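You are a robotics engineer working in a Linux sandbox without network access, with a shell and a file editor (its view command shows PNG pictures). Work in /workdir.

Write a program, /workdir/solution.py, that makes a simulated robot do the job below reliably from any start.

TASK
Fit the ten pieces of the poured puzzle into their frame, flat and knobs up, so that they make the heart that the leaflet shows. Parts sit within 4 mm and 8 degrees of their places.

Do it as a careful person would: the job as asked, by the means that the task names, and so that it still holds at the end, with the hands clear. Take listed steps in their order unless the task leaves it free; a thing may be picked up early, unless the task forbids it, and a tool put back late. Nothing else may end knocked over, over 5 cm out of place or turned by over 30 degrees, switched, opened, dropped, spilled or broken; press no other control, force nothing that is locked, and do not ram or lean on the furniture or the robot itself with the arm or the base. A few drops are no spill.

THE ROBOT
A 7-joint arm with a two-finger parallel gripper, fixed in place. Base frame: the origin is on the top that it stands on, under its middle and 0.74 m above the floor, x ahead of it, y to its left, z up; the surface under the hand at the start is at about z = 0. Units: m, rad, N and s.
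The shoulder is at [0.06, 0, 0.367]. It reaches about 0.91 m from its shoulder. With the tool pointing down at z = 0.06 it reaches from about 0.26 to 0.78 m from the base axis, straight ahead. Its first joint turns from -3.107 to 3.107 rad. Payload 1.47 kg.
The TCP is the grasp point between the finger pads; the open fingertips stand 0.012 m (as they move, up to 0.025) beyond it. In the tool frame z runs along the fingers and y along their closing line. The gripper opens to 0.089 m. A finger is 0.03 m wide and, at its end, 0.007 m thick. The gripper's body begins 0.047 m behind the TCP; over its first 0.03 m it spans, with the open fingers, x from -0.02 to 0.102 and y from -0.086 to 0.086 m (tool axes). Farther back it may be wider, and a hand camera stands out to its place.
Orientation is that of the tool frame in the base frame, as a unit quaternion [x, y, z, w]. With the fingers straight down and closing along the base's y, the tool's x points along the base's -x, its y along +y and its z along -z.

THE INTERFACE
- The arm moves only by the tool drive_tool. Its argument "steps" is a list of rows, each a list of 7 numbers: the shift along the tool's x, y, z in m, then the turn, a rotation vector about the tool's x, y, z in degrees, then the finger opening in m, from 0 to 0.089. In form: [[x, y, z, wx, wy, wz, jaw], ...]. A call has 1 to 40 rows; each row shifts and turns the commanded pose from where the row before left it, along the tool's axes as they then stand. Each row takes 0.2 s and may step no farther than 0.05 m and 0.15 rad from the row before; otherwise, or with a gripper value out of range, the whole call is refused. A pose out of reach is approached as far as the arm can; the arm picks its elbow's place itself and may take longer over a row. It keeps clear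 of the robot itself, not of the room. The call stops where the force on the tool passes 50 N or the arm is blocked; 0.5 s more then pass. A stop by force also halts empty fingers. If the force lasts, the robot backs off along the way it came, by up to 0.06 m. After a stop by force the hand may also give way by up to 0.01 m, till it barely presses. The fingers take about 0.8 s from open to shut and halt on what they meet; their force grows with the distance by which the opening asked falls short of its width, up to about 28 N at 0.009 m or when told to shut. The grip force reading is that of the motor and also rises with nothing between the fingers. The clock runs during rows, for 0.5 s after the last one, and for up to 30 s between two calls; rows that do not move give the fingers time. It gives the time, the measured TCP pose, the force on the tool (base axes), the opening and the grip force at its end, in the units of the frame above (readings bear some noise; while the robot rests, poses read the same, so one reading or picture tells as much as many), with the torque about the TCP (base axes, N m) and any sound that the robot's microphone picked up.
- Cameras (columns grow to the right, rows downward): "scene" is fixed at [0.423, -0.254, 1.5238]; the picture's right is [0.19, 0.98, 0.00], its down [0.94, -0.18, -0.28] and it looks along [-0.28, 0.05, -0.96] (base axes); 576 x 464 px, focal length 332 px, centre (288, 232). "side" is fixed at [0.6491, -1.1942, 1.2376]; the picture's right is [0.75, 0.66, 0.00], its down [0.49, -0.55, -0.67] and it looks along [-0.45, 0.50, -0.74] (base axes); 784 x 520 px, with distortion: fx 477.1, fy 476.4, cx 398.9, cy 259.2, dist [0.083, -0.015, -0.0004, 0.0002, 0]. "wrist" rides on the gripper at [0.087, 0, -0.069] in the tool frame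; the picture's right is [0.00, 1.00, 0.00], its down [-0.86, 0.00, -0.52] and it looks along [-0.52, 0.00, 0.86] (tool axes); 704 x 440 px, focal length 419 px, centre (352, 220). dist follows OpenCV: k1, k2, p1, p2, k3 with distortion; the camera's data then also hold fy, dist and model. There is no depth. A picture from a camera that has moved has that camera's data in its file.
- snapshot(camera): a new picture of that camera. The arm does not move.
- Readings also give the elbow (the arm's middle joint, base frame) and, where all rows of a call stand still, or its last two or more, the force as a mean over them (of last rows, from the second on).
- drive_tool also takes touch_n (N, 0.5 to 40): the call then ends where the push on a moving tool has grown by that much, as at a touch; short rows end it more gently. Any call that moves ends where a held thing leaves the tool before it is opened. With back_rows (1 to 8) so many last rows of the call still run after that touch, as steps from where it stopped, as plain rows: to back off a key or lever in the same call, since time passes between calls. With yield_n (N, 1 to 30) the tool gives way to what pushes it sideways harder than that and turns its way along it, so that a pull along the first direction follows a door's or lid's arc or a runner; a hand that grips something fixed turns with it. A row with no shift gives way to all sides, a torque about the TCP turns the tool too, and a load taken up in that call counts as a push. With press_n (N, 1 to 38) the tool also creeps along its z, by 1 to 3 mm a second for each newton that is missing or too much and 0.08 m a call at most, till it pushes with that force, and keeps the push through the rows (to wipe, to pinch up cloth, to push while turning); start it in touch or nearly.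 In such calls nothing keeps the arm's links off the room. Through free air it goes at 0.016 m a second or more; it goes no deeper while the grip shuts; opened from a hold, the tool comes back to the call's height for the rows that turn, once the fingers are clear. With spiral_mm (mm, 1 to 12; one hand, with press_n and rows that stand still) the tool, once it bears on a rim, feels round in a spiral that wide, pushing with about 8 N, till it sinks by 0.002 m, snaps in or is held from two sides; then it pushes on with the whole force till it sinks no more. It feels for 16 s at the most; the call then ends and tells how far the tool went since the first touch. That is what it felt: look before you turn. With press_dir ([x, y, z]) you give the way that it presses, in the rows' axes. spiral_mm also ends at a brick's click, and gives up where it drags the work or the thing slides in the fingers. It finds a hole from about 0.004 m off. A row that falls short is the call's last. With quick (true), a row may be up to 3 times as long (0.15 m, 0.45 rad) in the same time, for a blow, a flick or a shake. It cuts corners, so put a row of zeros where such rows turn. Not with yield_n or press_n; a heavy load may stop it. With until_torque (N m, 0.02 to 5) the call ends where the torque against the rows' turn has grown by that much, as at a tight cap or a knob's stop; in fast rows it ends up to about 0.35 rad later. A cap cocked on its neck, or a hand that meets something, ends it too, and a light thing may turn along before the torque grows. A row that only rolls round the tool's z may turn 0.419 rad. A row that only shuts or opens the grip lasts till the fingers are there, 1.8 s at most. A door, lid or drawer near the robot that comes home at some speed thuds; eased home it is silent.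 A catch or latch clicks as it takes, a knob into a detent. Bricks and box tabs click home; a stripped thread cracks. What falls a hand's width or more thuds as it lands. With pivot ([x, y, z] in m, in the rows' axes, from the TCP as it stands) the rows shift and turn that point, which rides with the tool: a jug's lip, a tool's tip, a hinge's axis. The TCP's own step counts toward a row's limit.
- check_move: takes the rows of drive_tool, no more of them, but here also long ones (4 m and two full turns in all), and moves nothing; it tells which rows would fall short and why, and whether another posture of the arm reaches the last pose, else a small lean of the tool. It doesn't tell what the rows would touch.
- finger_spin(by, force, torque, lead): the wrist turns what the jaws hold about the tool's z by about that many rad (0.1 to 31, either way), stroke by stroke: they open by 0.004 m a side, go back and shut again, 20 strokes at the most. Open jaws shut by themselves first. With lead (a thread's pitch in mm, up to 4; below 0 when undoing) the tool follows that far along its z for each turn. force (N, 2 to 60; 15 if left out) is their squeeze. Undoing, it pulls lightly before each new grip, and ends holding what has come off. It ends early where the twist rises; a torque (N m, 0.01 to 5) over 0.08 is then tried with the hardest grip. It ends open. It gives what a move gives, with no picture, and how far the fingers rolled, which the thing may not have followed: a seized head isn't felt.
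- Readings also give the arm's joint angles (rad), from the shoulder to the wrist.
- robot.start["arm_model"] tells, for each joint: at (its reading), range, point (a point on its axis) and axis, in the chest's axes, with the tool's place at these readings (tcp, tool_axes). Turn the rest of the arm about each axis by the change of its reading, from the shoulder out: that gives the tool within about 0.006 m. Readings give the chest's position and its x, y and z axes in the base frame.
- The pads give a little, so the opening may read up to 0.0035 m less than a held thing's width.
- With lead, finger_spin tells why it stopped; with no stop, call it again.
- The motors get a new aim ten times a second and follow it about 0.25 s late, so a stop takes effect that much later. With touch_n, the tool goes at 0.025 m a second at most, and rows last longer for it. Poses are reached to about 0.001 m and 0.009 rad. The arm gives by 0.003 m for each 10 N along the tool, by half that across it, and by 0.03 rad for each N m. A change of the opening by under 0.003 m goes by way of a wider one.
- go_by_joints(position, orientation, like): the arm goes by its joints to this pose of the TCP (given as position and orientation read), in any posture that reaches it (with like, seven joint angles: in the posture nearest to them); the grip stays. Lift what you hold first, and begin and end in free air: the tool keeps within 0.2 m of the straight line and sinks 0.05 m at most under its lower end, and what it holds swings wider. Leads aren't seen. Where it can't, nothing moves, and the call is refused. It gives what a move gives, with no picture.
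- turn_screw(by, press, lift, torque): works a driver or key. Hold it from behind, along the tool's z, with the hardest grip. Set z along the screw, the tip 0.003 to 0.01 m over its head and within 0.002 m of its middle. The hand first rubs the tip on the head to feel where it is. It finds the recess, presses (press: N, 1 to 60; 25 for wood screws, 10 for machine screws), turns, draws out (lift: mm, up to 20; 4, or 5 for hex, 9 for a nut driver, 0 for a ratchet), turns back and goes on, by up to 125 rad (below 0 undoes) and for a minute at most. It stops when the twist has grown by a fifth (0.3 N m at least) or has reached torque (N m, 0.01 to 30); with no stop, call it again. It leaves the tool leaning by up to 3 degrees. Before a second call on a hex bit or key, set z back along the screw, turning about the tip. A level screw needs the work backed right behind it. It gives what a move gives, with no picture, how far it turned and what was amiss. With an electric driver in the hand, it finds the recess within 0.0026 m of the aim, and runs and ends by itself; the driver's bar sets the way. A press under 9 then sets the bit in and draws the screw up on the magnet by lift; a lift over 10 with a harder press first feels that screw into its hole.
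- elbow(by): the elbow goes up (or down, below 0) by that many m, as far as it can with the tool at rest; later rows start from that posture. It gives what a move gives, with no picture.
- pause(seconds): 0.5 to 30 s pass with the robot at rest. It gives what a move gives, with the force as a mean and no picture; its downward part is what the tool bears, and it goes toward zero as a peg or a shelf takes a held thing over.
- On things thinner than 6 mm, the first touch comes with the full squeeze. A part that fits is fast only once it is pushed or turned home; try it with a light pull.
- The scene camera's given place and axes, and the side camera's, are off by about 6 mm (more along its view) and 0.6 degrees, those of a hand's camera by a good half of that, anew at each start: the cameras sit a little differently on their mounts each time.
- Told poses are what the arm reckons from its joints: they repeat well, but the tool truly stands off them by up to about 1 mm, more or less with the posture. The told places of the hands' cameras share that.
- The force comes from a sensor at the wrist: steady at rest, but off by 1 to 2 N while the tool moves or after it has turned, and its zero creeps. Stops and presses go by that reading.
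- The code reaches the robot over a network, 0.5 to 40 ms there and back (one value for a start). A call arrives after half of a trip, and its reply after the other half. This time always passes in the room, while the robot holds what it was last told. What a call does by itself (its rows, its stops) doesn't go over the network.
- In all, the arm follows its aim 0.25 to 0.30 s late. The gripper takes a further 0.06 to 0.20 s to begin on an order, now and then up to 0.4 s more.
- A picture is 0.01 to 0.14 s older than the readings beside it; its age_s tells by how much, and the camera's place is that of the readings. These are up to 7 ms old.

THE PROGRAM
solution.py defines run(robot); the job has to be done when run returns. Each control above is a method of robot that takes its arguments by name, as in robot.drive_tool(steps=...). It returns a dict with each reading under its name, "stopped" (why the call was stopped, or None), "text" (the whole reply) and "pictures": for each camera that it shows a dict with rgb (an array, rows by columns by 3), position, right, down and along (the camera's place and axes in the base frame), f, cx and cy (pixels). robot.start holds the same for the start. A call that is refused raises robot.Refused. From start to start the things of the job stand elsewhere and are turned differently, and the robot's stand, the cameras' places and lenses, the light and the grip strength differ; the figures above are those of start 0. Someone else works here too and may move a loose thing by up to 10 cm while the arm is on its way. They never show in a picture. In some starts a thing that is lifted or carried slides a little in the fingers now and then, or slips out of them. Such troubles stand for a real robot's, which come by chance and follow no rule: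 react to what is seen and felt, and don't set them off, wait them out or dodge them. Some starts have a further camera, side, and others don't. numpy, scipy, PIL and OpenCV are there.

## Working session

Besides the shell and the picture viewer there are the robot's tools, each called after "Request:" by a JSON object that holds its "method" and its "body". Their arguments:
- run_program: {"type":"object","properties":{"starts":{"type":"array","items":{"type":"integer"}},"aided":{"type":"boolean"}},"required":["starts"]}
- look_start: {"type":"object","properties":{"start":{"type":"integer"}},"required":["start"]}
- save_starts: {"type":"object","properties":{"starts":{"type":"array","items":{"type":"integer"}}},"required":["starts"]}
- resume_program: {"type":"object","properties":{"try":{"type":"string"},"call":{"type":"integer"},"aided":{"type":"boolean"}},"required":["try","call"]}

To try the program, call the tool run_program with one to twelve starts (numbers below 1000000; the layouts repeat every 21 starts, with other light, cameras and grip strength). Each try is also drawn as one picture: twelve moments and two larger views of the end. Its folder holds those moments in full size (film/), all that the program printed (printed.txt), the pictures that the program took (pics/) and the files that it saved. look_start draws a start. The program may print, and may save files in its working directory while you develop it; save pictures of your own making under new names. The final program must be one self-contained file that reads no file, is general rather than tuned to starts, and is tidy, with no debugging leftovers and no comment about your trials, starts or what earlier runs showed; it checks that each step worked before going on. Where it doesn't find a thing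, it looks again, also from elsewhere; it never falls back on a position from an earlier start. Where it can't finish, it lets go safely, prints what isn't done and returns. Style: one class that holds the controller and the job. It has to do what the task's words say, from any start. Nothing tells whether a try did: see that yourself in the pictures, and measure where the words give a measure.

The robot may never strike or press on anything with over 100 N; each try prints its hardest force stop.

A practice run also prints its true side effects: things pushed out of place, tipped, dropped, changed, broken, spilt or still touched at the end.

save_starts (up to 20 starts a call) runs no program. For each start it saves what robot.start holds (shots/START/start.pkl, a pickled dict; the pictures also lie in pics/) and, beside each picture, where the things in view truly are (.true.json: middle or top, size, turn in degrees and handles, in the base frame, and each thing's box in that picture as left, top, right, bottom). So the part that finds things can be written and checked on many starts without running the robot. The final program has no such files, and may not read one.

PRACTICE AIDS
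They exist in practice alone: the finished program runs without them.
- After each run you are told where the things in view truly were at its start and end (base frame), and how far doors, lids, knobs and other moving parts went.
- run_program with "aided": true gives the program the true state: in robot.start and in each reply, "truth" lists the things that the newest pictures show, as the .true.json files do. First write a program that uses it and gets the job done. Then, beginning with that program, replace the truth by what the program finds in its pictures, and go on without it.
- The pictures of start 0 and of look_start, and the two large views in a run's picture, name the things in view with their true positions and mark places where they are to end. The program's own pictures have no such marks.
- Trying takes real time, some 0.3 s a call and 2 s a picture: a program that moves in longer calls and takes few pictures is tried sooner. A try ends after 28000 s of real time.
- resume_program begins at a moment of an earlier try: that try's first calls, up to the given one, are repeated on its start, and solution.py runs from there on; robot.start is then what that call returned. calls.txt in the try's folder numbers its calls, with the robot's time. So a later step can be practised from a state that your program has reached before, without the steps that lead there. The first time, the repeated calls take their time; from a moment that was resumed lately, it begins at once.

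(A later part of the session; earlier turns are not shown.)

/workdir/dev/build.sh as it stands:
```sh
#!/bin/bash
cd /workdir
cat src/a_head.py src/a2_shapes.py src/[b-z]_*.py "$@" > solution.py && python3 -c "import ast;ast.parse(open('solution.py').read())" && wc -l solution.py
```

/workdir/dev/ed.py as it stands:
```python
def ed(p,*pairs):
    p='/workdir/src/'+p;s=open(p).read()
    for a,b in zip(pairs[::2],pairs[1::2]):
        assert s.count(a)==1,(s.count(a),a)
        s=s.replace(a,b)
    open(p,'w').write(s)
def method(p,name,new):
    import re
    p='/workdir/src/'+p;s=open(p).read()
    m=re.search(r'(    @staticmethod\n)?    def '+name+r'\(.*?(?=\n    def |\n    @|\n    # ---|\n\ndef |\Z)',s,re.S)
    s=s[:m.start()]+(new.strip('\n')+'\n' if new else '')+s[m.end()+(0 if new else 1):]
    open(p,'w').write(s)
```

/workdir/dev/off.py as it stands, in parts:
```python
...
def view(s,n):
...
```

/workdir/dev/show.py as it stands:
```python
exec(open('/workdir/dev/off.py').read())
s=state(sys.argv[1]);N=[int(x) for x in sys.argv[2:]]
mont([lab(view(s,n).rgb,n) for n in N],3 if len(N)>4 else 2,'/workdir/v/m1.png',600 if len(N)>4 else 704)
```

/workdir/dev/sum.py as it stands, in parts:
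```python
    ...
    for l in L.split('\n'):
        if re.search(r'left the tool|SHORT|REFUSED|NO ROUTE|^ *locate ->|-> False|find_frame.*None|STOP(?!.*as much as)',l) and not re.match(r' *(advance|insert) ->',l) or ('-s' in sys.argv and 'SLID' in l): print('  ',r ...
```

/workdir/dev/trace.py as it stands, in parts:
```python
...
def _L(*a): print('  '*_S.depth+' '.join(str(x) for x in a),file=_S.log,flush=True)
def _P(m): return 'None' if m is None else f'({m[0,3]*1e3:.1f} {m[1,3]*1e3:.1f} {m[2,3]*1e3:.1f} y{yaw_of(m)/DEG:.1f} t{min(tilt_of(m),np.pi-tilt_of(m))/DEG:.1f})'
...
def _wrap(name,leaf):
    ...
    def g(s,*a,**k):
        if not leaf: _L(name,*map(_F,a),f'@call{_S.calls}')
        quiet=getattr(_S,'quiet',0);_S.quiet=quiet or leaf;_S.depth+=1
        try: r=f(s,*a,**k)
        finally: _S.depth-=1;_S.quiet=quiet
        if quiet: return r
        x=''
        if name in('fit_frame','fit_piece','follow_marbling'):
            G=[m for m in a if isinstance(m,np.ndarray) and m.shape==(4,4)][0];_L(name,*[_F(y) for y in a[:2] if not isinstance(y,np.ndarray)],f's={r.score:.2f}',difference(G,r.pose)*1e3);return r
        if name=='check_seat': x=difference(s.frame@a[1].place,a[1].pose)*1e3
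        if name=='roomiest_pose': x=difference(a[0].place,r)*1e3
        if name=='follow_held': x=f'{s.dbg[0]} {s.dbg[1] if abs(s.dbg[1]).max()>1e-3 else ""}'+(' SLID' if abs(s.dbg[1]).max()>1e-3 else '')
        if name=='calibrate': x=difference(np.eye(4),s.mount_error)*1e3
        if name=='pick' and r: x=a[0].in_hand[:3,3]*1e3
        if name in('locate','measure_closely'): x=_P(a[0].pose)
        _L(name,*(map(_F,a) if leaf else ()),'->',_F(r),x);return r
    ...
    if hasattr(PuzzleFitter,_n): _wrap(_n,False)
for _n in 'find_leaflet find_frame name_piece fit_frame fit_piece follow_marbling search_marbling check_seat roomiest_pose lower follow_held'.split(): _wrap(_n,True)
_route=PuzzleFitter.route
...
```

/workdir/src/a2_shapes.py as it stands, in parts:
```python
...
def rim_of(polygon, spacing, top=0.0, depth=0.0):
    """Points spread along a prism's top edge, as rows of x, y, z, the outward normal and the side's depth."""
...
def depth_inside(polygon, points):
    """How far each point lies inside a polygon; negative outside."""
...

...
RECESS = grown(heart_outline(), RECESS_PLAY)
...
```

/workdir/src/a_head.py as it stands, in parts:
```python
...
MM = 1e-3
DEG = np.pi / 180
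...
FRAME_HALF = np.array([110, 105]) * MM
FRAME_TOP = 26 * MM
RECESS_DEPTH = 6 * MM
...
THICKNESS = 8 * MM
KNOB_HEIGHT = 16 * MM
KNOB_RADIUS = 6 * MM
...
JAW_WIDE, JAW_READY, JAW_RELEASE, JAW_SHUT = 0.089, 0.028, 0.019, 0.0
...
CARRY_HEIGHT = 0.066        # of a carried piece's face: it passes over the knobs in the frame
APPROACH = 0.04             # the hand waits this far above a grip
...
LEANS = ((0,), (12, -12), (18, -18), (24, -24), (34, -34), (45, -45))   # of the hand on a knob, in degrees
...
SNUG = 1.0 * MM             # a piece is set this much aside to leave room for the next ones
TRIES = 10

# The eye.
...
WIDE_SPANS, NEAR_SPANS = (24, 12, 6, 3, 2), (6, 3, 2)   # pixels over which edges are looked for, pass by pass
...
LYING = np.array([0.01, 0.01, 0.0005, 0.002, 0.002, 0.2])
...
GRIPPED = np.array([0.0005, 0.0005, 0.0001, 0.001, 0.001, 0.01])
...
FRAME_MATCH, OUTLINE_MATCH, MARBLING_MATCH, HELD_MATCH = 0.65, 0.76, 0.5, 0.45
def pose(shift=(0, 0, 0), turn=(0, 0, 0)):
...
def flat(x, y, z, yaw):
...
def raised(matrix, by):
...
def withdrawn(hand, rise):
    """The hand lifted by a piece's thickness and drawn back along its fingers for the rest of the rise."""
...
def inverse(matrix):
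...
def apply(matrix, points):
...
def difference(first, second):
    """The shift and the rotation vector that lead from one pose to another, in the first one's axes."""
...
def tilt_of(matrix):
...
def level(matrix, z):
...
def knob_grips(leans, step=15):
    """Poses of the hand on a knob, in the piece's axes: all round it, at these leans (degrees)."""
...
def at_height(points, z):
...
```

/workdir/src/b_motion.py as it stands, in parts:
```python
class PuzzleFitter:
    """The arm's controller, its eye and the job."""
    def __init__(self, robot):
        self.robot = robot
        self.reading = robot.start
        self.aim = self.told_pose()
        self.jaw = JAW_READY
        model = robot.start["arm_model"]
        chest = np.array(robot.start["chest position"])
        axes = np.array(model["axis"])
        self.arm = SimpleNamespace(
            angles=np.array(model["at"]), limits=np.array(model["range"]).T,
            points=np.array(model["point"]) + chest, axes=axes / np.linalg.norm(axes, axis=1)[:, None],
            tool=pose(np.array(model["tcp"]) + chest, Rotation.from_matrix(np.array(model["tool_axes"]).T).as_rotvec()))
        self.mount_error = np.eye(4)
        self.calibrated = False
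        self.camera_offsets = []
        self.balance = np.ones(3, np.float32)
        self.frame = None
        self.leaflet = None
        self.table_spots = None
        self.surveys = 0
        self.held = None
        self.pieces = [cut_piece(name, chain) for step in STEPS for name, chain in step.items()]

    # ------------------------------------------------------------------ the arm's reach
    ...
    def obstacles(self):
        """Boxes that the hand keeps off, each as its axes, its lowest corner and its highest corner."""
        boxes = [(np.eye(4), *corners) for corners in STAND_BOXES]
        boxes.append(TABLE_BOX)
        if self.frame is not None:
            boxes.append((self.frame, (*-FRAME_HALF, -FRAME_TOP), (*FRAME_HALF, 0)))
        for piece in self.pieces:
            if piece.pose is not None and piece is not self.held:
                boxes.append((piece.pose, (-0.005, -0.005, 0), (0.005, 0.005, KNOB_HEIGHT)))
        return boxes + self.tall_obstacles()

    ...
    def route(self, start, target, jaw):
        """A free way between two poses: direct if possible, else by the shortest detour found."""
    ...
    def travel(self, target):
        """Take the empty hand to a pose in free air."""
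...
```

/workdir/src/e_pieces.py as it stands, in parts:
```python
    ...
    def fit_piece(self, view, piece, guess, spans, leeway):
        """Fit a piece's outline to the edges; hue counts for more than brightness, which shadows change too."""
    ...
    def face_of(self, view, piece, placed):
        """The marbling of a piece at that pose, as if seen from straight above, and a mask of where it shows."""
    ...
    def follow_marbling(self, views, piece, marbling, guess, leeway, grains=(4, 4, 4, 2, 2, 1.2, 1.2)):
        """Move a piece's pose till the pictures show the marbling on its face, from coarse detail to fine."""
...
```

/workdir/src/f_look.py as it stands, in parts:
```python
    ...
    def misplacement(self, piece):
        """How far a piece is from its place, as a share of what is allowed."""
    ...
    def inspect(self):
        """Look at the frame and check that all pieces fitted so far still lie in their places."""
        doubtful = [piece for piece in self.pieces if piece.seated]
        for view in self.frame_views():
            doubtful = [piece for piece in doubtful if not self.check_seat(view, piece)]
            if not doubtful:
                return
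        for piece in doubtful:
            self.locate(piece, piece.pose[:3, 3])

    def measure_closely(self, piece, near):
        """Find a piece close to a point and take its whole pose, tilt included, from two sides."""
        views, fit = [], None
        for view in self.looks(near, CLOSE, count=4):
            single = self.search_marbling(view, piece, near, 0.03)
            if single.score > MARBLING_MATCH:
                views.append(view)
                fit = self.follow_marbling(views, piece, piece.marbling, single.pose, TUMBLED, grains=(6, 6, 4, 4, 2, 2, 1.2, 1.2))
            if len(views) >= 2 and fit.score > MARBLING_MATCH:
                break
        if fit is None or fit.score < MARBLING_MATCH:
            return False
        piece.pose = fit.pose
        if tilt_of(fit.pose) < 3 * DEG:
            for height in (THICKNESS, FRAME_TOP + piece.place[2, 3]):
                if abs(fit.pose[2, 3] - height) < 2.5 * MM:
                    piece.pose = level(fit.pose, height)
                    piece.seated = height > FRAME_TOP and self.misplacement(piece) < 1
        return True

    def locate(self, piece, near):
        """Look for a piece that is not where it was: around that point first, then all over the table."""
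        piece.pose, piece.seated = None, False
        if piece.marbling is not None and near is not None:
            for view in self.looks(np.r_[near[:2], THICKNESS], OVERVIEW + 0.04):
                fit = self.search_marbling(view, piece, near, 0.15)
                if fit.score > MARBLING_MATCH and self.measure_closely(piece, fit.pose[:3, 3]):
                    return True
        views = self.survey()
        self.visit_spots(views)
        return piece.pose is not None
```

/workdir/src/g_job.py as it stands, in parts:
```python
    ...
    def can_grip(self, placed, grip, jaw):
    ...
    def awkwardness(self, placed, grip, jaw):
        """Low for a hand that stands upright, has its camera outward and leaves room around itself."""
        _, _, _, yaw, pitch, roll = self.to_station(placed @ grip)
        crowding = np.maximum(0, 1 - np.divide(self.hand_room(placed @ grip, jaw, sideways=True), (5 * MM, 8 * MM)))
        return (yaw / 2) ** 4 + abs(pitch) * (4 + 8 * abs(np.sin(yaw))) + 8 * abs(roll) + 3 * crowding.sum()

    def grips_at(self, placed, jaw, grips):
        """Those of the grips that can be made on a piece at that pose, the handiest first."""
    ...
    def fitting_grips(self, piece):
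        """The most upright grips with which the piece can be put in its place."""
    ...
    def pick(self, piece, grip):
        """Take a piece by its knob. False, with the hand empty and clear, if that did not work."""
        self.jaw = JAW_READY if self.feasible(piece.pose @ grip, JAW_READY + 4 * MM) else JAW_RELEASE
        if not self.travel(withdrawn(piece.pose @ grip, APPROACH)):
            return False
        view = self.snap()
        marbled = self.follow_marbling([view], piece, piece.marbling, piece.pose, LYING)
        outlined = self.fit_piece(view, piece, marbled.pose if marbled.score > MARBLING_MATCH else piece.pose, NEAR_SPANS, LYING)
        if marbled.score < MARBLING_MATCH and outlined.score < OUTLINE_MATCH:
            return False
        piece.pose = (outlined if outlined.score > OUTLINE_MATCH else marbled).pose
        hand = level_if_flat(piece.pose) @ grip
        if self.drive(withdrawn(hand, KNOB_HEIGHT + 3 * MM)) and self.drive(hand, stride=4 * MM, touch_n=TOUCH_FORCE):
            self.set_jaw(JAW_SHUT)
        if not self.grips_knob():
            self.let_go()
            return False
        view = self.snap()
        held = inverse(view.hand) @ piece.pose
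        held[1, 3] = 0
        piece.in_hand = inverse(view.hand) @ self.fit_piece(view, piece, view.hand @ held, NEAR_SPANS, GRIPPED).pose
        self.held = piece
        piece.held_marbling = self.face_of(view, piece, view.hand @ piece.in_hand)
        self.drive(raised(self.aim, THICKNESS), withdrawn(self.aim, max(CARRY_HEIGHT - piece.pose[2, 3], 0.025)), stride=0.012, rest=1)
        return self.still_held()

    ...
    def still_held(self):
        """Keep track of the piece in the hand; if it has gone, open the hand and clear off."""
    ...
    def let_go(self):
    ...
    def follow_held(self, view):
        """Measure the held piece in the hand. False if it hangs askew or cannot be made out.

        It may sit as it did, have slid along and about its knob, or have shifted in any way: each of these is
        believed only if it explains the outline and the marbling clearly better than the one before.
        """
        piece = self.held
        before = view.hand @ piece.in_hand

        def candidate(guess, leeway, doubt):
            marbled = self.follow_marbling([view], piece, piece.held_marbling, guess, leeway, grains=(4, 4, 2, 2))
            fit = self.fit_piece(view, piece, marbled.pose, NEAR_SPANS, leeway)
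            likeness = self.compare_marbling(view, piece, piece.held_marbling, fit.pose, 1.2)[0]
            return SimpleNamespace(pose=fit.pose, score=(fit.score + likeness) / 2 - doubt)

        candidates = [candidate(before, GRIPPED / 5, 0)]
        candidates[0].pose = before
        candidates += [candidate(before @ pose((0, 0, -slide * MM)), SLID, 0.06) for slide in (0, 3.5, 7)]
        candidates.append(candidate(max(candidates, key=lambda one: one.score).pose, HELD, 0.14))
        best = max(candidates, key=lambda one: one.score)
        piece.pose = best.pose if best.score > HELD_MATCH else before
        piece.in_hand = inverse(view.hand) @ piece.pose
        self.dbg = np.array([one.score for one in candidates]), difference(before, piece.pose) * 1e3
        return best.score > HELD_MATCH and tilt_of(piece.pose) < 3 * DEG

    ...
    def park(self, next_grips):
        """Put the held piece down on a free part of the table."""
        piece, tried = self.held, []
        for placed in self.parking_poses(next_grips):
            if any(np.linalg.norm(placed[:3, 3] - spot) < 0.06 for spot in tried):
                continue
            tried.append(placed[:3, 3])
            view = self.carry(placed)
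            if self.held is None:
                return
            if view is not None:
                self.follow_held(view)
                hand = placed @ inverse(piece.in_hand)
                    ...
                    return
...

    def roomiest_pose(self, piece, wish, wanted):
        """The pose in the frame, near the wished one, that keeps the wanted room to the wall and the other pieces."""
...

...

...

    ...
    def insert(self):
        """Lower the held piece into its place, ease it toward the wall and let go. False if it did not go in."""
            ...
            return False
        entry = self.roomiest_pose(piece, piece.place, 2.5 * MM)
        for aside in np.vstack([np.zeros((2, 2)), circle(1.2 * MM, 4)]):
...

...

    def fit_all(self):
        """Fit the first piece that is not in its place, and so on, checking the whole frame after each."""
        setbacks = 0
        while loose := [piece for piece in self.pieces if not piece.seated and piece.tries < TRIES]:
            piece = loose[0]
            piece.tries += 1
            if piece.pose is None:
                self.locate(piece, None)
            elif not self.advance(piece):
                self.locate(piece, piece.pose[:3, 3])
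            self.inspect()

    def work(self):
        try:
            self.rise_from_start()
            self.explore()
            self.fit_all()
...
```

```bash
cd /workdir && python3 - <<'E'
exec(open('/workdir/dev/ed.py').read())
ed('b_motion.py','''        self.held = None
''','''        self.held = None
        self.failed_hands = []
''')
ed('g_job.py','for slide in (0, 3.5, 7)]','for slide in (0, 3.5, 7, 10.5)]',
'''        return (yaw / 2) ** 4 + abs(pitch) * (4 + 8 * abs(np.sin(yaw))) + 8 * abs(roll) + 3 * crowding.sum()
''','''        failures = sum(np.linalg.norm(difference(hand, placed @ grip) / ALIKE) < 1 for hand in self.failed_hands)
        leaning = abs(pitch) * (4 + 8 * abs(np.sin(yaw))) + 8 * abs(roll)
        return (yaw / 2) ** 4 + leaning + 3 * (crowding.sum() + failures)
''','has its camera outward and leaves room around itself.','has its camera outward, has room, and has not failed there yet.',
'''        if not self.travel(withdrawn(piece.pose @ grip, APPROACH)):
''','''        self.failed_hands.append(piece.pose @ grip)
        if not self.travel(withdrawn(piece.pose @ grip, APPROACH)):
''',
'''        piece.in_hand = inverse(view.hand) @ self.fit_piece(view, piece, view.hand @ held, NEAR_SPANS, GRIPPED).pose
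        self.held = piece
        piece.held_marbling = self.face_of(view, piece, view.hand @ piece.in_hand)
''','''        fit = self.fit_piece(view, piece, view.hand @ held, NEAR_SPANS, GRIPPED)
        if fit.score < HELD_MATCH:
            self.let_go()
            return False
        self.failed_hands.pop()
        self.held = piece
        piece.in_hand, piece.held_marbling = inverse(view.hand) @ fit.pose, self.face_of(view, piece, fit.pose)
''')
method('g_job.py','roomiest_pose','''
    def room_around(self, piece, placed, others):
        """For points all round a piece at that pose in the frame, the gap to the wall or to the nearest other piece."""
        points = apply(placed, at_height(np.vstack([piece.outline, rim_of(piece.outline, 2 * MM)[:, :2]]), 0))
        outlines = [apply(inverse(self.frame) @ other.pose, at_height(other.outline, 0)) for other in others]
        return np.min([depth_inside(RECESS, points)] + [-depth_inside(one, points) for one in outlines], axis=0)

    def roomiest_pose(self, piece, wish, wanted):
        """The pose in the frame, near the wished one, that keeps the wanted room to the wall and the other pieces."""
        def changed(change):
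            return wish @ flat(*change[:2] * MM, 0, change[2] * 2 * DEG)

        def cost(change):
            lack = np.maximum(wanted - self.room_around(piece, changed(change), self.seated()), 0) / MM
            return np.sqrt(np.sum(lack ** 4)) + 0.02 * change @ change

        options = {"initial_simplex": np.vstack([np.zeros(3), 0.5 * np.eye(3)]), "xatol": 0.02, "fatol": 1e-3}
        return changed(minimize(cost, np.zeros(3), method="Nelder-Mead", options=options).x)
''')
method('g_job.py','advance','''
    def seated(self):
        return [piece for piece in self.pieces if piece.seated]

    def in_the_way(self, piece):
        """The topmost loose piece that lies on this one or on its place, if any."""
        def overlap(other, placed):
            rim = apply(inverse(placed) @ other.pose, rim_of(other.outline, 3 * MM)[:, :3])
            return depth_inside(piece.outline, np.vstack([rim, rim.mean(axis=0)])).max() > 0

        blocking = [other for other in self.pieces
                    if other is not piece and other.pose is not None and not other.seated
                    and (overlap(other, self.frame @ piece.place)
                         or overlap(other, piece.pose) and other.pose[2, 3] > piece.pose[2, 3] + 2 * MM)]
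        return max(blocking, key=lambda other: other.pose[2, 3], default=None)

    def crowder_of(self, piece):
        """The fitted piece that juts farthest into this one's place, if that place has become too small."""
        entry = self.roomiest_pose(piece, piece.place, ENTRY_ROOM)
        if self.room_around(piece, entry, self.seated()).min() > 0.3 * MM:
            return None
        return min((other for other in self.seated() if other.tries < TRIES / 2), default=None,
                   key=lambda other: self.room_around(piece, piece.place, [other]).min())

    def advance(self, piece, aside=False):
        """Bring a piece into its place, or else to where it can be gripped for that. False if neither worked."""
        fitting = self.fitting_grips(piece)
        if not fitting:
            raise RuntimeError(f"the place of the {piece.name} piece is out of reach")
        place = self.frame @ piece.place
        fitting.sort(key=lambda grip: self.awkwardness(place, grip, JAW_RELEASE) +
                     self.awkwardness(piece.pose, grip, JAW_READY) - 30 * np.max(piece.outline @ grip[:2, 0]))
        direct = next((grip for grip in fitting if self.can_grip(piece.pose, grip, JAW_RELEASE)), None)
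        if direct is not None and tilt_of(piece.pose) < 2 * DEG and not aside:
            if not self.pick(piece, direct):
                return False
            if self.insert():
                return True
        else:
            grip = next(self.grips_at(piece.pose, JAW_RELEASE, knob_grips(sum(LEANS, ()), step=5)), None)
            if grip is None or not self.pick(piece, grip):
                return False
        return self.held is not None and self.park(fitting)
''')
method('g_job.py','fit_all','''
    def fit_all(self):
        """Fit the first piece that is not in its place, and so on, checking the whole frame after each move."""
        while loose := [piece for piece in self.pieces if not piece.seated and piece.tries < TRIES]:
            due = loose[0]
            due.tries += 1
            if due.pose is None:
                self.locate(due)
            elif crowder := self.crowder_of(due):
                crowder.seated = False
            else:
                piece = self.in_the_way(due) or due
                if not self.advance(piece, aside=piece is not due):
                    self.locate(piece)
            self.inspect()
''')
ed('g_job.py','self.roomiest_pose(piece, piece.place, 2.5 * MM)','self.roomiest_pose(piece, piece.place, ENTRY_ROOM)',
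'''Put the held piece down on a free part of the table."""''','''Put the held piece down on a free part of the table. False if it was lost on the way."""''',
'''            if self.held is None:
                return
''','''            if self.held is None:
                return False
''','''                    self.let_go()
                    return
''','''                    self.let_go()
                    return True
''')
ed('a_head.py','TRIES = 10\n','''ENTRY_ROOM = 2.5 * MM       # wished for all round a piece as it goes in
TRIES = 10
ALIKE = np.array([0.02, 0.02, 0.02, 0.15, 0.15, 0.5])   # poses of the hand that differ by less count as one grip
''')
ed('f_look.py','self.locate(piece, piece.pose[:3, 3])','self.locate(piece)',
'''        if tilt_of(fit.pose) < 3 * DEG:
            for height in (THICKNESS, FRAME_TOP + piece.place[2, 3]):
                if abs(fit.pose[2, 3] - height) < 2.5 * MM:
                    piece.pose = level(fit.pose, height)
                    piece.seated = height > FRAME_TOP and self.misplacement(piece) < 1
''','''        height = min(FACE_HEIGHTS, key=lambda one: abs(fit.pose[2, 3] - one))
        lying = self.follow_marbling(views, piece, piece.marbling, level(fit.pose, fit.pose[2, 3]), LYING)
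        if abs(fit.pose[2, 3] - height) < 2.5 * MM and tilt_of(fit.pose) < 6 * DEG and lying.score > fit.score - 0.03:
            piece.pose = level(lying.pose, height)
            piece.seated = height == FACE_HEIGHTS[1] and self.misplacement(piece) < 1
''',
'''    def locate(self, piece, near):
        """Look for a piece that is not where it was: around that point first, then all over the table."""
''','''    def locate(self, piece):
        """Look for a piece that is not where it was: around there first, then all over the table."""
        near = None if piece.pose is None else piece.pose[:3, 3]
''','doubtful = [piece for piece in self.pieces if piece.seated]','doubtful = self.seated()',
'''        for piece in self.pieces:
            if piece.seated:
                piece.pose =''','''        for piece in self.seated():
            piece.pose =''')
ed('a_head.py','KNOB_HEIGHT = 16','FACE_HEIGHTS = THICKNESS + np.array([0, FRAME_TOP - RECESS_DEPTH, FRAME_TOP])  # on the table, in the recess, on its rim\nKNOB_HEIGHT = 16')
E
python3 - <<'E'
p='/workdir/dev/trace.py';s=open(p).read()
s=s.replace("if name=='roomiest_pose': x=difference(a[0].place,r)*1e3","if name=='roomiest_pose': x=f'{difference(a[0].place,r)*1e3} room {s.room_around(a[0],r,s.seated()).min()*1e3:.2f}'")
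s=s.replace("lower follow_held'","lower follow_held in_the_way crowder_of'")
open(p,'w').write(s)
E
cat > dev/drop.py <<'E'

_carry=PuzzleFitter.carry;_D=SimpleNamespace(rng=None,done=set())
def _c(s,placed):
    if _D.rng is None: _D.rng=np.random.default_rng(int(s.robot.start['pictures']['wrist']['rgb'].sum()))
    p=s.held
    if placed[2,3]>.02 and p.name not in _D.done:
        _D.done.add(p.name)
        way=s.route(s.aim,raised(placed,CARRY_HEIGHT-placed[2,3])@inverse(p.in_hand),2*KNOB_RADIUS)
        if way:
            near=[i for i,w in enumerate(way) if np.all(abs(apply(inverse(s.frame),w[:3,3])[:2])<FRAME_HALF+.045)]
            k=_D.rng.choice(near);way=(way+[way[-1]]*3)[:k+4]
            steps=[difference(a,b) for a,b in zip([s.aim]+way,way)]
            s.reading=s.robot.drive_tool(steps=[np.r_[x[:3],x[3:]/DEG,.03*(i>=k-1)].tolist() for i,x in enumerate(steps)]+[[0]*7]*2);s.aim=way[-1]
            _L('DROPPED',p.name,_P(way[k]));s.still_held();return None
    return _carry(s,placed)
PuzzleFitter.carry=_c
E
dev/build.sh dev/trace.py dev/drop.py
```

```text
1426 solution.py
```

Request:
{"method": "run_program", "body": {"starts": [1,8,12,13], "aided": true}}

```text
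start 1: the program ran to its end; ended at 298 s after 168 calls; force stops 0; side effects: none; picture: runs/013_start1/film.png
truly, at the start (base frame, m): puzzle frame middle [0.308, -0.099, 0.013], turned -78.0 degrees; puzzle piece middle [0.237, -0.291, 0.012], turned -161.0 degrees; puzzle piece middle [0.416, -0.458, 0.012], turned -3.0 degrees; puzzle piece middle [0.486, 0.205, 0.012], turned -97.0 degrees; puzzle piece middle [0.301, 0.216, 0.012], turned -40.0 degrees; puzzle piece middle [0.409, 0.098, 0.012], turned 17.0 degrees; puzzle piece middle [0.3, 0.113, 0.012], turned -101.0 degrees; puzzle piece middle [0.083, -0.276, 0.012], turned -63.0 degrees; puzzle piece middle [0.41, -0.332, 0.012], turned -38.0 degrees; puzzle piece middle [0.187, 0.186, 0.012], turned -45.0 degrees; puzzle piece middle [0.226, -0.409, 0.012], turned -28.0 degrees; puzzle leaflet middle [0.594, -0.102, 0.133], turned -91.0 degrees
truly, at the end (base frame, m): puzzle frame middle [0.308, -0.099, 0.013], turned -78.0 degrees; puzzle piece middle [0.237, -0.291, 0.012], turned -161.0 degrees; puzzle piece middle [0.416, -0.458, 0.012], turned -3.0 degrees; puzzle piece middle [0.486, 0.205, 0.012], turned -97.0 degrees; puzzle piece middle [0.25, -0.088, 0.032], turned -78.0 degrees; puzzle piece middle [0.409, 0.098, 0.012], turned 17.0 degrees; puzzle piece middle [0.3, 0.113, 0.012], turned -101.0 degrees; puzzle piece middle [0.259, -0.136, 0.032], turned -78.0 degrees; puzzle piece middle [0.41, -0.332, 0.012], turned -38.0 degrees; puzzle piece middle [0.187, 0.186, 0.012], turned -45.0 degrees; puzzle piece middle [0.226, -0.409, 0.012], turned -28.0 degrees; puzzle leaflet middle [0.594, -0.102, 0.133], turned -91.0 degrees
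Stopped early: row 1 steps farther than a row can; nothing moved.
Not in place: left flank, right flank, right middle, left middle, left outer lobe, right outer lobe, left inner lobe, right inner lobe.
clock 298.3 calls 168 pics 52 cpu 33 tries [2, 2, 1, 0, 0, 0, 0, 0, 0, 0]

start 8: the program ran to its end; ended at 2229 s after 1276 calls; force stops 0; side effects: none; picture: runs/013_start8/film.png
truly, at the start (base frame, m): puzzle frame middle [0.424, 0.002, 0.013], turned -40.0 degrees; puzzle piece middle [0.742, -0.143, 0.012], turned 143.0 degrees; puzzle piece middle [0.493, -0.205, 0.012], turned -119.0 degrees; puzzle piece middle [0.297, -0.15, 0.012], turned -12.0 degrees; puzzle piece middle [0.261, 0.296, 0.012], turned -106.0 degrees; puzzle piece middle [0.225, 0.085, 0.012], turned -81.0 degrees; puzzle piece middle [0.375, 0.325, 0.012], turned -113.0 degrees; puzzle piece middle [0.656, -0.049, 0.012], turned -77.0 degrees; puzzle piece middle [0.415, -0.288, 0.012], turned 149.0 degrees; puzzle piece middle [0.312, 0.204, 0.012], turned 14.0 degrees; puzzle piece middle [0.657, -0.215, 0.012], turned 128.0 degrees
truly, at the end (base frame, m): puzzle frame middle [0.424, 0.002, 0.013], turned -40.0 degrees; puzzle piece middle [0.395, 0.069, 0.032], turned -40.0 degrees; puzzle piece middle [0.433, 0.064, 0.032], turned -40.0 degrees; puzzle piece middle [0.353, -0.102, 0.029], turned -80.0 degrees; puzzle piece middle [0.373, 0.145, 0.004], turned -165.0 degrees; puzzle piece middle [0.379, 0.025, 0.032], turned -40.0 degrees; puzzle piece middle [0.444, -0.008, 0.032], turned -40.0 degrees; puzzle piece middle [0.409, -0.056, 0.032], turned -40.0 degrees; puzzle piece middle [0.415, -0.289, 0.012], turned 149.0 degrees; puzzle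 piece middle [0.469, -0.043, 0.032], turned -39.0 degrees; puzzle piece middle [0.505, -0.004, 0.032], turned -39.0 degrees
Stopped early: row 1 steps farther than a row can; nothing moved.
Not in place: left tip, left middle, right inner lobe.
clock 2229.1 calls 1276 pics 455 cpu 213 tries [10, 2, 3, 3, 3, 10, 2, 2, 3, 1]

start 12: the program ran to its end; ended at 458 s after 284 calls; force stops 0; side effects: none; picture: runs/013_start12/film.png
truly, at the start (base frame, m): puzzle frame middle [0.388, 0.336, 0.013], turned 2.0 degrees; puzzle piece middle [0.707, 0.383, 0.012], turned -173.0 degrees; puzzle piece middle [0.422, 0.094, 0.012], turned -97.0 degrees; puzzle piece middle [0.113, 0.27, 0.012], turned -164.0 degrees; puzzle piece middle [0.161, 0.439, 0.012], turned -87.0 degrees; puzzle piece middle [0.214, 0.325, 0.012], turned -24.0 degrees; puzzle piece middle [0.024, 0.319, 0.012], turned -174.0 degrees; puzzle piece middle [0.629, 0.325, 0.012], turned -89.0 degrees; puzzle piece middle [0.58, 0.422, 0.012], turned 48.0 degrees; puzzle piece middle [0.175, 0.149, 0.012], turned 31.0 degrees; puzzle piece middle [0.634, 0.095, 0.012], turned -29.0 degrees; puzzle leaflet middle [0.391, 0.598, 0.133], turned 0.0 degrees
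truly, at the end (base frame, m): puzzle frame middle [0.388, 0.336, 0.013], turned 2.0 degrees; puzzle piece middle [0.707, 0.383, 0.012], turned -173.0 degrees; puzzle piece middle [0.422, 0.094, 0.012], turned -97.0 degrees; puzzle piece middle [0.113, 0.27, 0.012], turned -164.0 degrees; puzzle piece middle [0.368, 0.281, 0.032], turned 2.0 degrees; puzzle piece middle [0.339, 0.323, 0.032], turned 2.0 degrees; puzzle piece middle [0.025, 0.319, 0.012], turned -174.0 degrees; puzzle piece middle [0.416, 0.282, 0.032], turned 2.0 degrees; puzzle piece middle [0.58, 0.422, 0.012], turned 48.0 degrees; puzzle piece middle [0.451, 0.333, 0.032], turned 2.0 degrees; puzzle piece middle [0.634, 0.095, 0.012], turned -29.0 degrees
Stopped early: row 1 steps farther than a row can; nothing moved.
Not in place: right middle, left middle, left outer lobe, right outer lobe, left inner lobe, right inner lobe.
clock 458.0 calls 284 pics 87 cpu 55 tries [3, 3, 2, 3, 1, 0, 0, 0, 0, 0]

start 13: the program ran to its end; ended at 167 s after 83 calls; force stops 0; side effects: none; picture: runs/013_start13/film.png
truly, at the start (base frame, m): puzzle frame middle [0.435, 0.009, 0.013], turned 51.0 degrees; puzzle piece middle [0.772, -0.119, 0.012], turned -127.0 degrees; puzzle piece middle [0.559, -0.356, 0.012], turned -140.0 degrees; puzzle piece middle [0.241, -0.058, 0.012], turned 47.0 degrees; puzzle piece middle [0.331, 0.178, 0.012], turned -145.0 degrees; puzzle piece middle [0.26, 0.126, 0.012], turned -145.0 degrees; puzzle piece middle [0.276, 0.326, 0.012], turned -29.0 degrees; puzzle piece middle [0.64, -0.136, 0.012], turned -46.0 degrees; puzzle piece middle [0.447, -0.296, 0.012], turned -29.0 degrees; puzzle piece middle [0.219, 0.257, 0.012], turned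 93.0 degrees; puzzle piece middle [0.669, -0.235, 0.012], turned 113.0 degrees; puzzle leaflet middle [0.643, 0.195, 0.133], turned -44.0 degrees
truly, at the end (base frame, m): puzzle frame middle [0.435, 0.009, 0.013], turned 51.0 degrees; puzzle piece middle [0.772, -0.119, 0.012], turned -127.0 degrees; puzzle piece middle [0.559, -0.356, 0.012], turned -140.0 degrees; puzzle piece middle [0.241, -0.058, 0.012], turned 47.0 degrees; puzzle piece middle [0.331, 0.178, 0.012], turned -145.0 degrees; puzzle piece middle [0.26, 0.126, 0.012], turned -145.0 degrees; puzzle piece middle [0.276, 0.326, 0.012], turned -29.0 degrees; puzzle piece middle [0.64, -0.136, 0.012], turned -46.0 degrees; puzzle piece middle [0.447, -0.296, 0.012], turned -29.0 degrees; puzzle piece middle [0.219, 0.257, 0.012], turned 93.0 degrees; puzzle piece middle [0.669, -0.235, 0.012], turned 113.0 degrees; puzzle leaflet middle [0.643, 0.195, 0.133], turned -44.0 degrees
Stopped early: row 1 steps farther than a row can; nothing moved.
Not in place: left tip, right tip, left flank, right flank, right middle, left middle, left outer lobe, right outer lobe, left inner lobe, right inner lobe.
clock 166.6 calls 83 pics 27 cpu 17 tries [1, 0, 0, 0, 0, 0, 0, 0, 0, 0]
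```

```bash
cd /workdir && sed -i "s/left the tool|SHORT/left the tool|DROPPED|SHORT/" dev/sum.py; python3 dev/sum.py 013 | uniq | cut -c1-170 | head -90; grep -m12 -E "search_marbling|name_piece #[3-9][0-9]" runs/013_start8/log.txt | cut -c1-150;  grep -m8 -E "search_marbling.*<p2>" runs/013_start8/log.txt | cut -c1-150
```

```text
== 013_start1 true max 403.2mm z20.0 95deg lower 0.4 -0.2
    DROPPED left tip (308.7 -28.2 93.3 y-7.0 t0.1)
   locate -> True (324.8 -1.4 34.0 y-62.6 t0.0)
    DROPPED right tip (196.2 -215.9 93.1 y-55.8 t0.2)
   locate -> True (171.6 -234.4 8.0 y-66.2 t0.0)
    REFUSED drive_tool row 1 steps farther than a row can; nothing moved
== 013_start12 true max 391.0mm z20.0 176deg lower 1.0 0.2 0.3 -0.2 -0.3 -0.7 -1.2
    DROPPED left tip (344.9 321.8 93.5 y76.6 t0.2)
   locate -> True (323.6 345.8 31.4 y-26.7 t8.2)
    DROPPED right tip (488.3 314.5 93.0 y29.0 t0.2)
   locate -> True (518.3 313.6 23.5 y-60.4 t35.6)
    DROPPED left flank (318.8 327.3 92.8 y72.8 t0.2)
   locate -> True (282.7 329.0 34.0 y-9.5 t0.0)
    DROPPED right flank (313.1 326.8 93.2 y70.0 t0.1)
   locate -> True (253.9 305.6 8.0 y30.2 t0.0)
    REFUSED drive_tool row 1 steps farther than a row can; nothing moved
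== 013_start13 true max 423.2mm z20.0 178deg lower
    REFUSED drive_tool row 1 steps farther than a row can; nothing moved
== 013_start8 true max 319.8mm z28.0 171deg lower -2.1 -0.2 0.8 0.3 -0.9 0.9 -0.2 -0.7 1.7 0.6 0.4
    DROPPED left tip (374.7 113.5 92.3 y23.4 t0.1)
   locate -> False None
    DROPPED right tip (437.2 -46.4 93.1 y-13.6 t0.3)
   locate -> True (481.9 -48.8 34.0 y-47.7 t0.0)
    DROPPED left flank (380.1 24.7 93.4 y35.4 t0.0)
   locate -> True (370.6 70.5 34.0 y-43.9 t0.0)
    DROPPED right flank (462.8 -10.1 92.9 y-4.6 t0.2)
   locate -> True (449.0 29.0 31.1 y-27.7 t10.5)
    DROPPED right middle (449.4 31.4 93.5 y26.8 t0.3)
   locate -> True (444.0 65.3 33.6 y-57.7 t11.8)
    DROPPED left middle (392.8 -47.3 92.8 y14.7 t0.1)
   locate -> False None
    DROPPED left outer lobe (536.6 23.5 93.0 y13.0 t0.1)
   locate -> True (556.9 13.6 34.0 y-114.7 t0.0)
    DROPPED right outer lobe (508.8 -12.8 93.0 y72.5 t0.1)
   locate -> True (523.1 -27.6 34.0 y-61.2 t0.0)
    DROPPED left inner lobe (435.7 65.2 92.2 y-9.4 t0.2)
   locate -> True (448.5 44.2 32.0 y-25.3 t10.6)
    REFUSED drive_tool row 1 steps farther than a row can; nothing moved
  search_marbling #27 <p3> [385.03  53.75  66.29] 0.1500 -> (337.0 149.2 8.5 y22.3 t6.5)s=0.39 
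  search_marbling #28 <p3> [385.03  53.75  66.29] 0.1500 -> (362.6 135.0 13.7 y-169.7 t6.6)s=0.28 
  search_marbling #29 <p3> [385.03  53.75  66.29] 0.1500 -> (342.9 166.1 6.5 y7.1 t14.5)s=0.48 
    name_piece #41 [355.86 143.9    8.  ] -> [<p3>(356.1 145.7 8.0 y-37.6 t0.0)s=0.60 <p6>(356.6 145.6 7.9 y7.2 t0.0)s=0.48..12] 
    name_piece #42 [355.86 143.9    8.  ] -> [<p3>(356.1 145.0 8.0 y-38.2 t0.0)s=0.33 <p9>(356.4 142.7 8.0 y-74.5 t0.0)s=0.24..12] 
    name_piece #43 [355.86 143.9    8.  ] -> [<p6>(359.4 152.1 8.0 y1.7 t0.0)s=0.53 <p3>(358.9 147.6 8.1 y-43.3 t0.0)s=0.47..12] 
    name_piece #56 [356.52 146.03   8.  ] -> [<p3>(355.8 146.1 7.9 y-37.8 t0.0)s=0.58 <p6>(356.4 145.8 7.9 y7.3 t0.0)s=0.46..12] 
    name_piece #57 [356.52 146.03   8.  ] -> [<p3>(354.9 143.3 8.0 y-38.3 t0.0)s=0.47 <p9>(356.6 142.1 8.0 y-74.4 t0.0)s=0.27..12] 
    name_piece #58 [356.52 146.03   8.  ] -> [<p6>(358.9 151.8 7.9 y2.0 t0.0)s=0.53 <p3>(358.4 147.8 8.0 y-43.0 t0.0)s=0.43..12] 
    name_piece #71 [357.   145.41   8.  ] -> [<p3>(355.5 146.0 8.0 y-37.2 t0.0)s=0.57 <p6>(356.2 145.4 7.9 y7.4 t0.0)s=0.47..12] 
    name_piece #72 [357.   145.41   8.  ] -> [<p3>(354.8 143.6 8.0 y-38.2 t0.0)s=0.48 <p9>(356.4 143.1 8.0 y-74.0 t0.0)s=0.25..12] 
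    name_piece #73 [357.   145.41   8.  ] -> [<p6>(359.2 151.8 8.0 y1.9 t0.0)s=0.52 <p3>(358.8 147.4 8.0 y-43.0 t0.0)s=0.48..12] 
  search_marbling #247 <p2> [421.31  24.16  66.  ] 0.1500 -> (421.2 -55.9 -0.9 y-157.4 t7.0)s=0.31 
  search_marbling #248 <p2> [421.31  24.16  66.  ] 0.1500 -> (437.1 -72.0 -3.5 y-160.7 t5.1)s=0.31 
  search_marbling #249 <p2> [421.31  24.16  66.  ] 0.1500 -> (434.7 -41.2 0.6 y-154.7 t21.0)s=0.29 
```

```bash
cd /workdir && grep -A8 -m1 -E "search_marbling.*<p2>" runs/013_start8/log.txt | cut -c1-150; python3 dev/show.py 013_start8 27 41 42 247 248 249
```

```text
  search_marbling #247 <p2> [421.31  24.16  66.  ] 0.1500 -> (421.2 -55.9 -0.9 y-157.4 t7.0)s=0.31 
  search_marbling #248 <p2> [421.31  24.16  66.  ] 0.1500 -> (437.1 -72.0 -3.5 y-160.7 t5.1)s=0.31 
  search_marbling #249 <p2> [421.31  24.16  66.  ] 0.1500 -> (434.7 -41.2 0.6 y-154.7 t21.0)s=0.29 
  visit_spots [#250 #251..11] @call733
    name_piece #261 [368.33 147.67   8.  ] -> [<p3>(369.4 143.5 7.9 y-42.8 t0.0)s=0.61 <p6>(369.9 146.6 8.0 y2.2 t0.0)s=0.41..12] 
    name_piece #262 [368.33 147.67   8.  ] -> [<p2>(371.6 138.7 8.0 y-39.4 t0.0)s=0.37 <p3>(372.6 143.4 8.0 y-49.1 t0.0)s=0.25..12] 
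    name_piece #263 [368.33 147.67   8.  ] -> [<p6>(372.4 146.7 8.0 y-2.5 t0.0)s=0.51 <p3>(371.9 149.0 7.9 y-47.5 t0.0)s=0.41..12] 
  visit_spots -> None 
locate -> False None
```

View /workdir/v/m1.png

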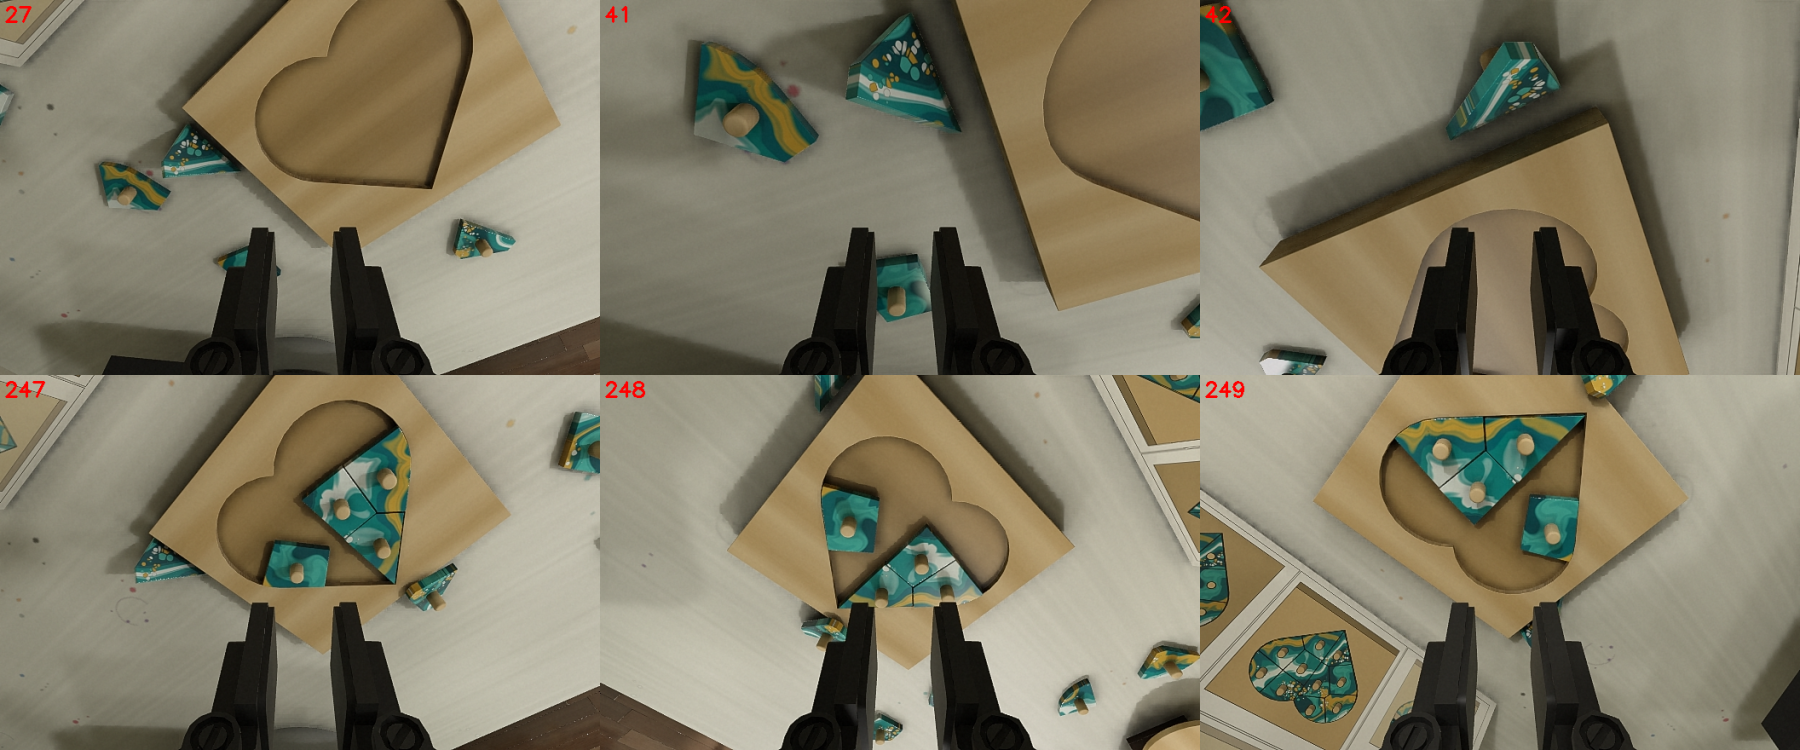

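```bash
cd /workdir && dev/build.sh dev/trace.py
```

```text
1410 solution.py
```

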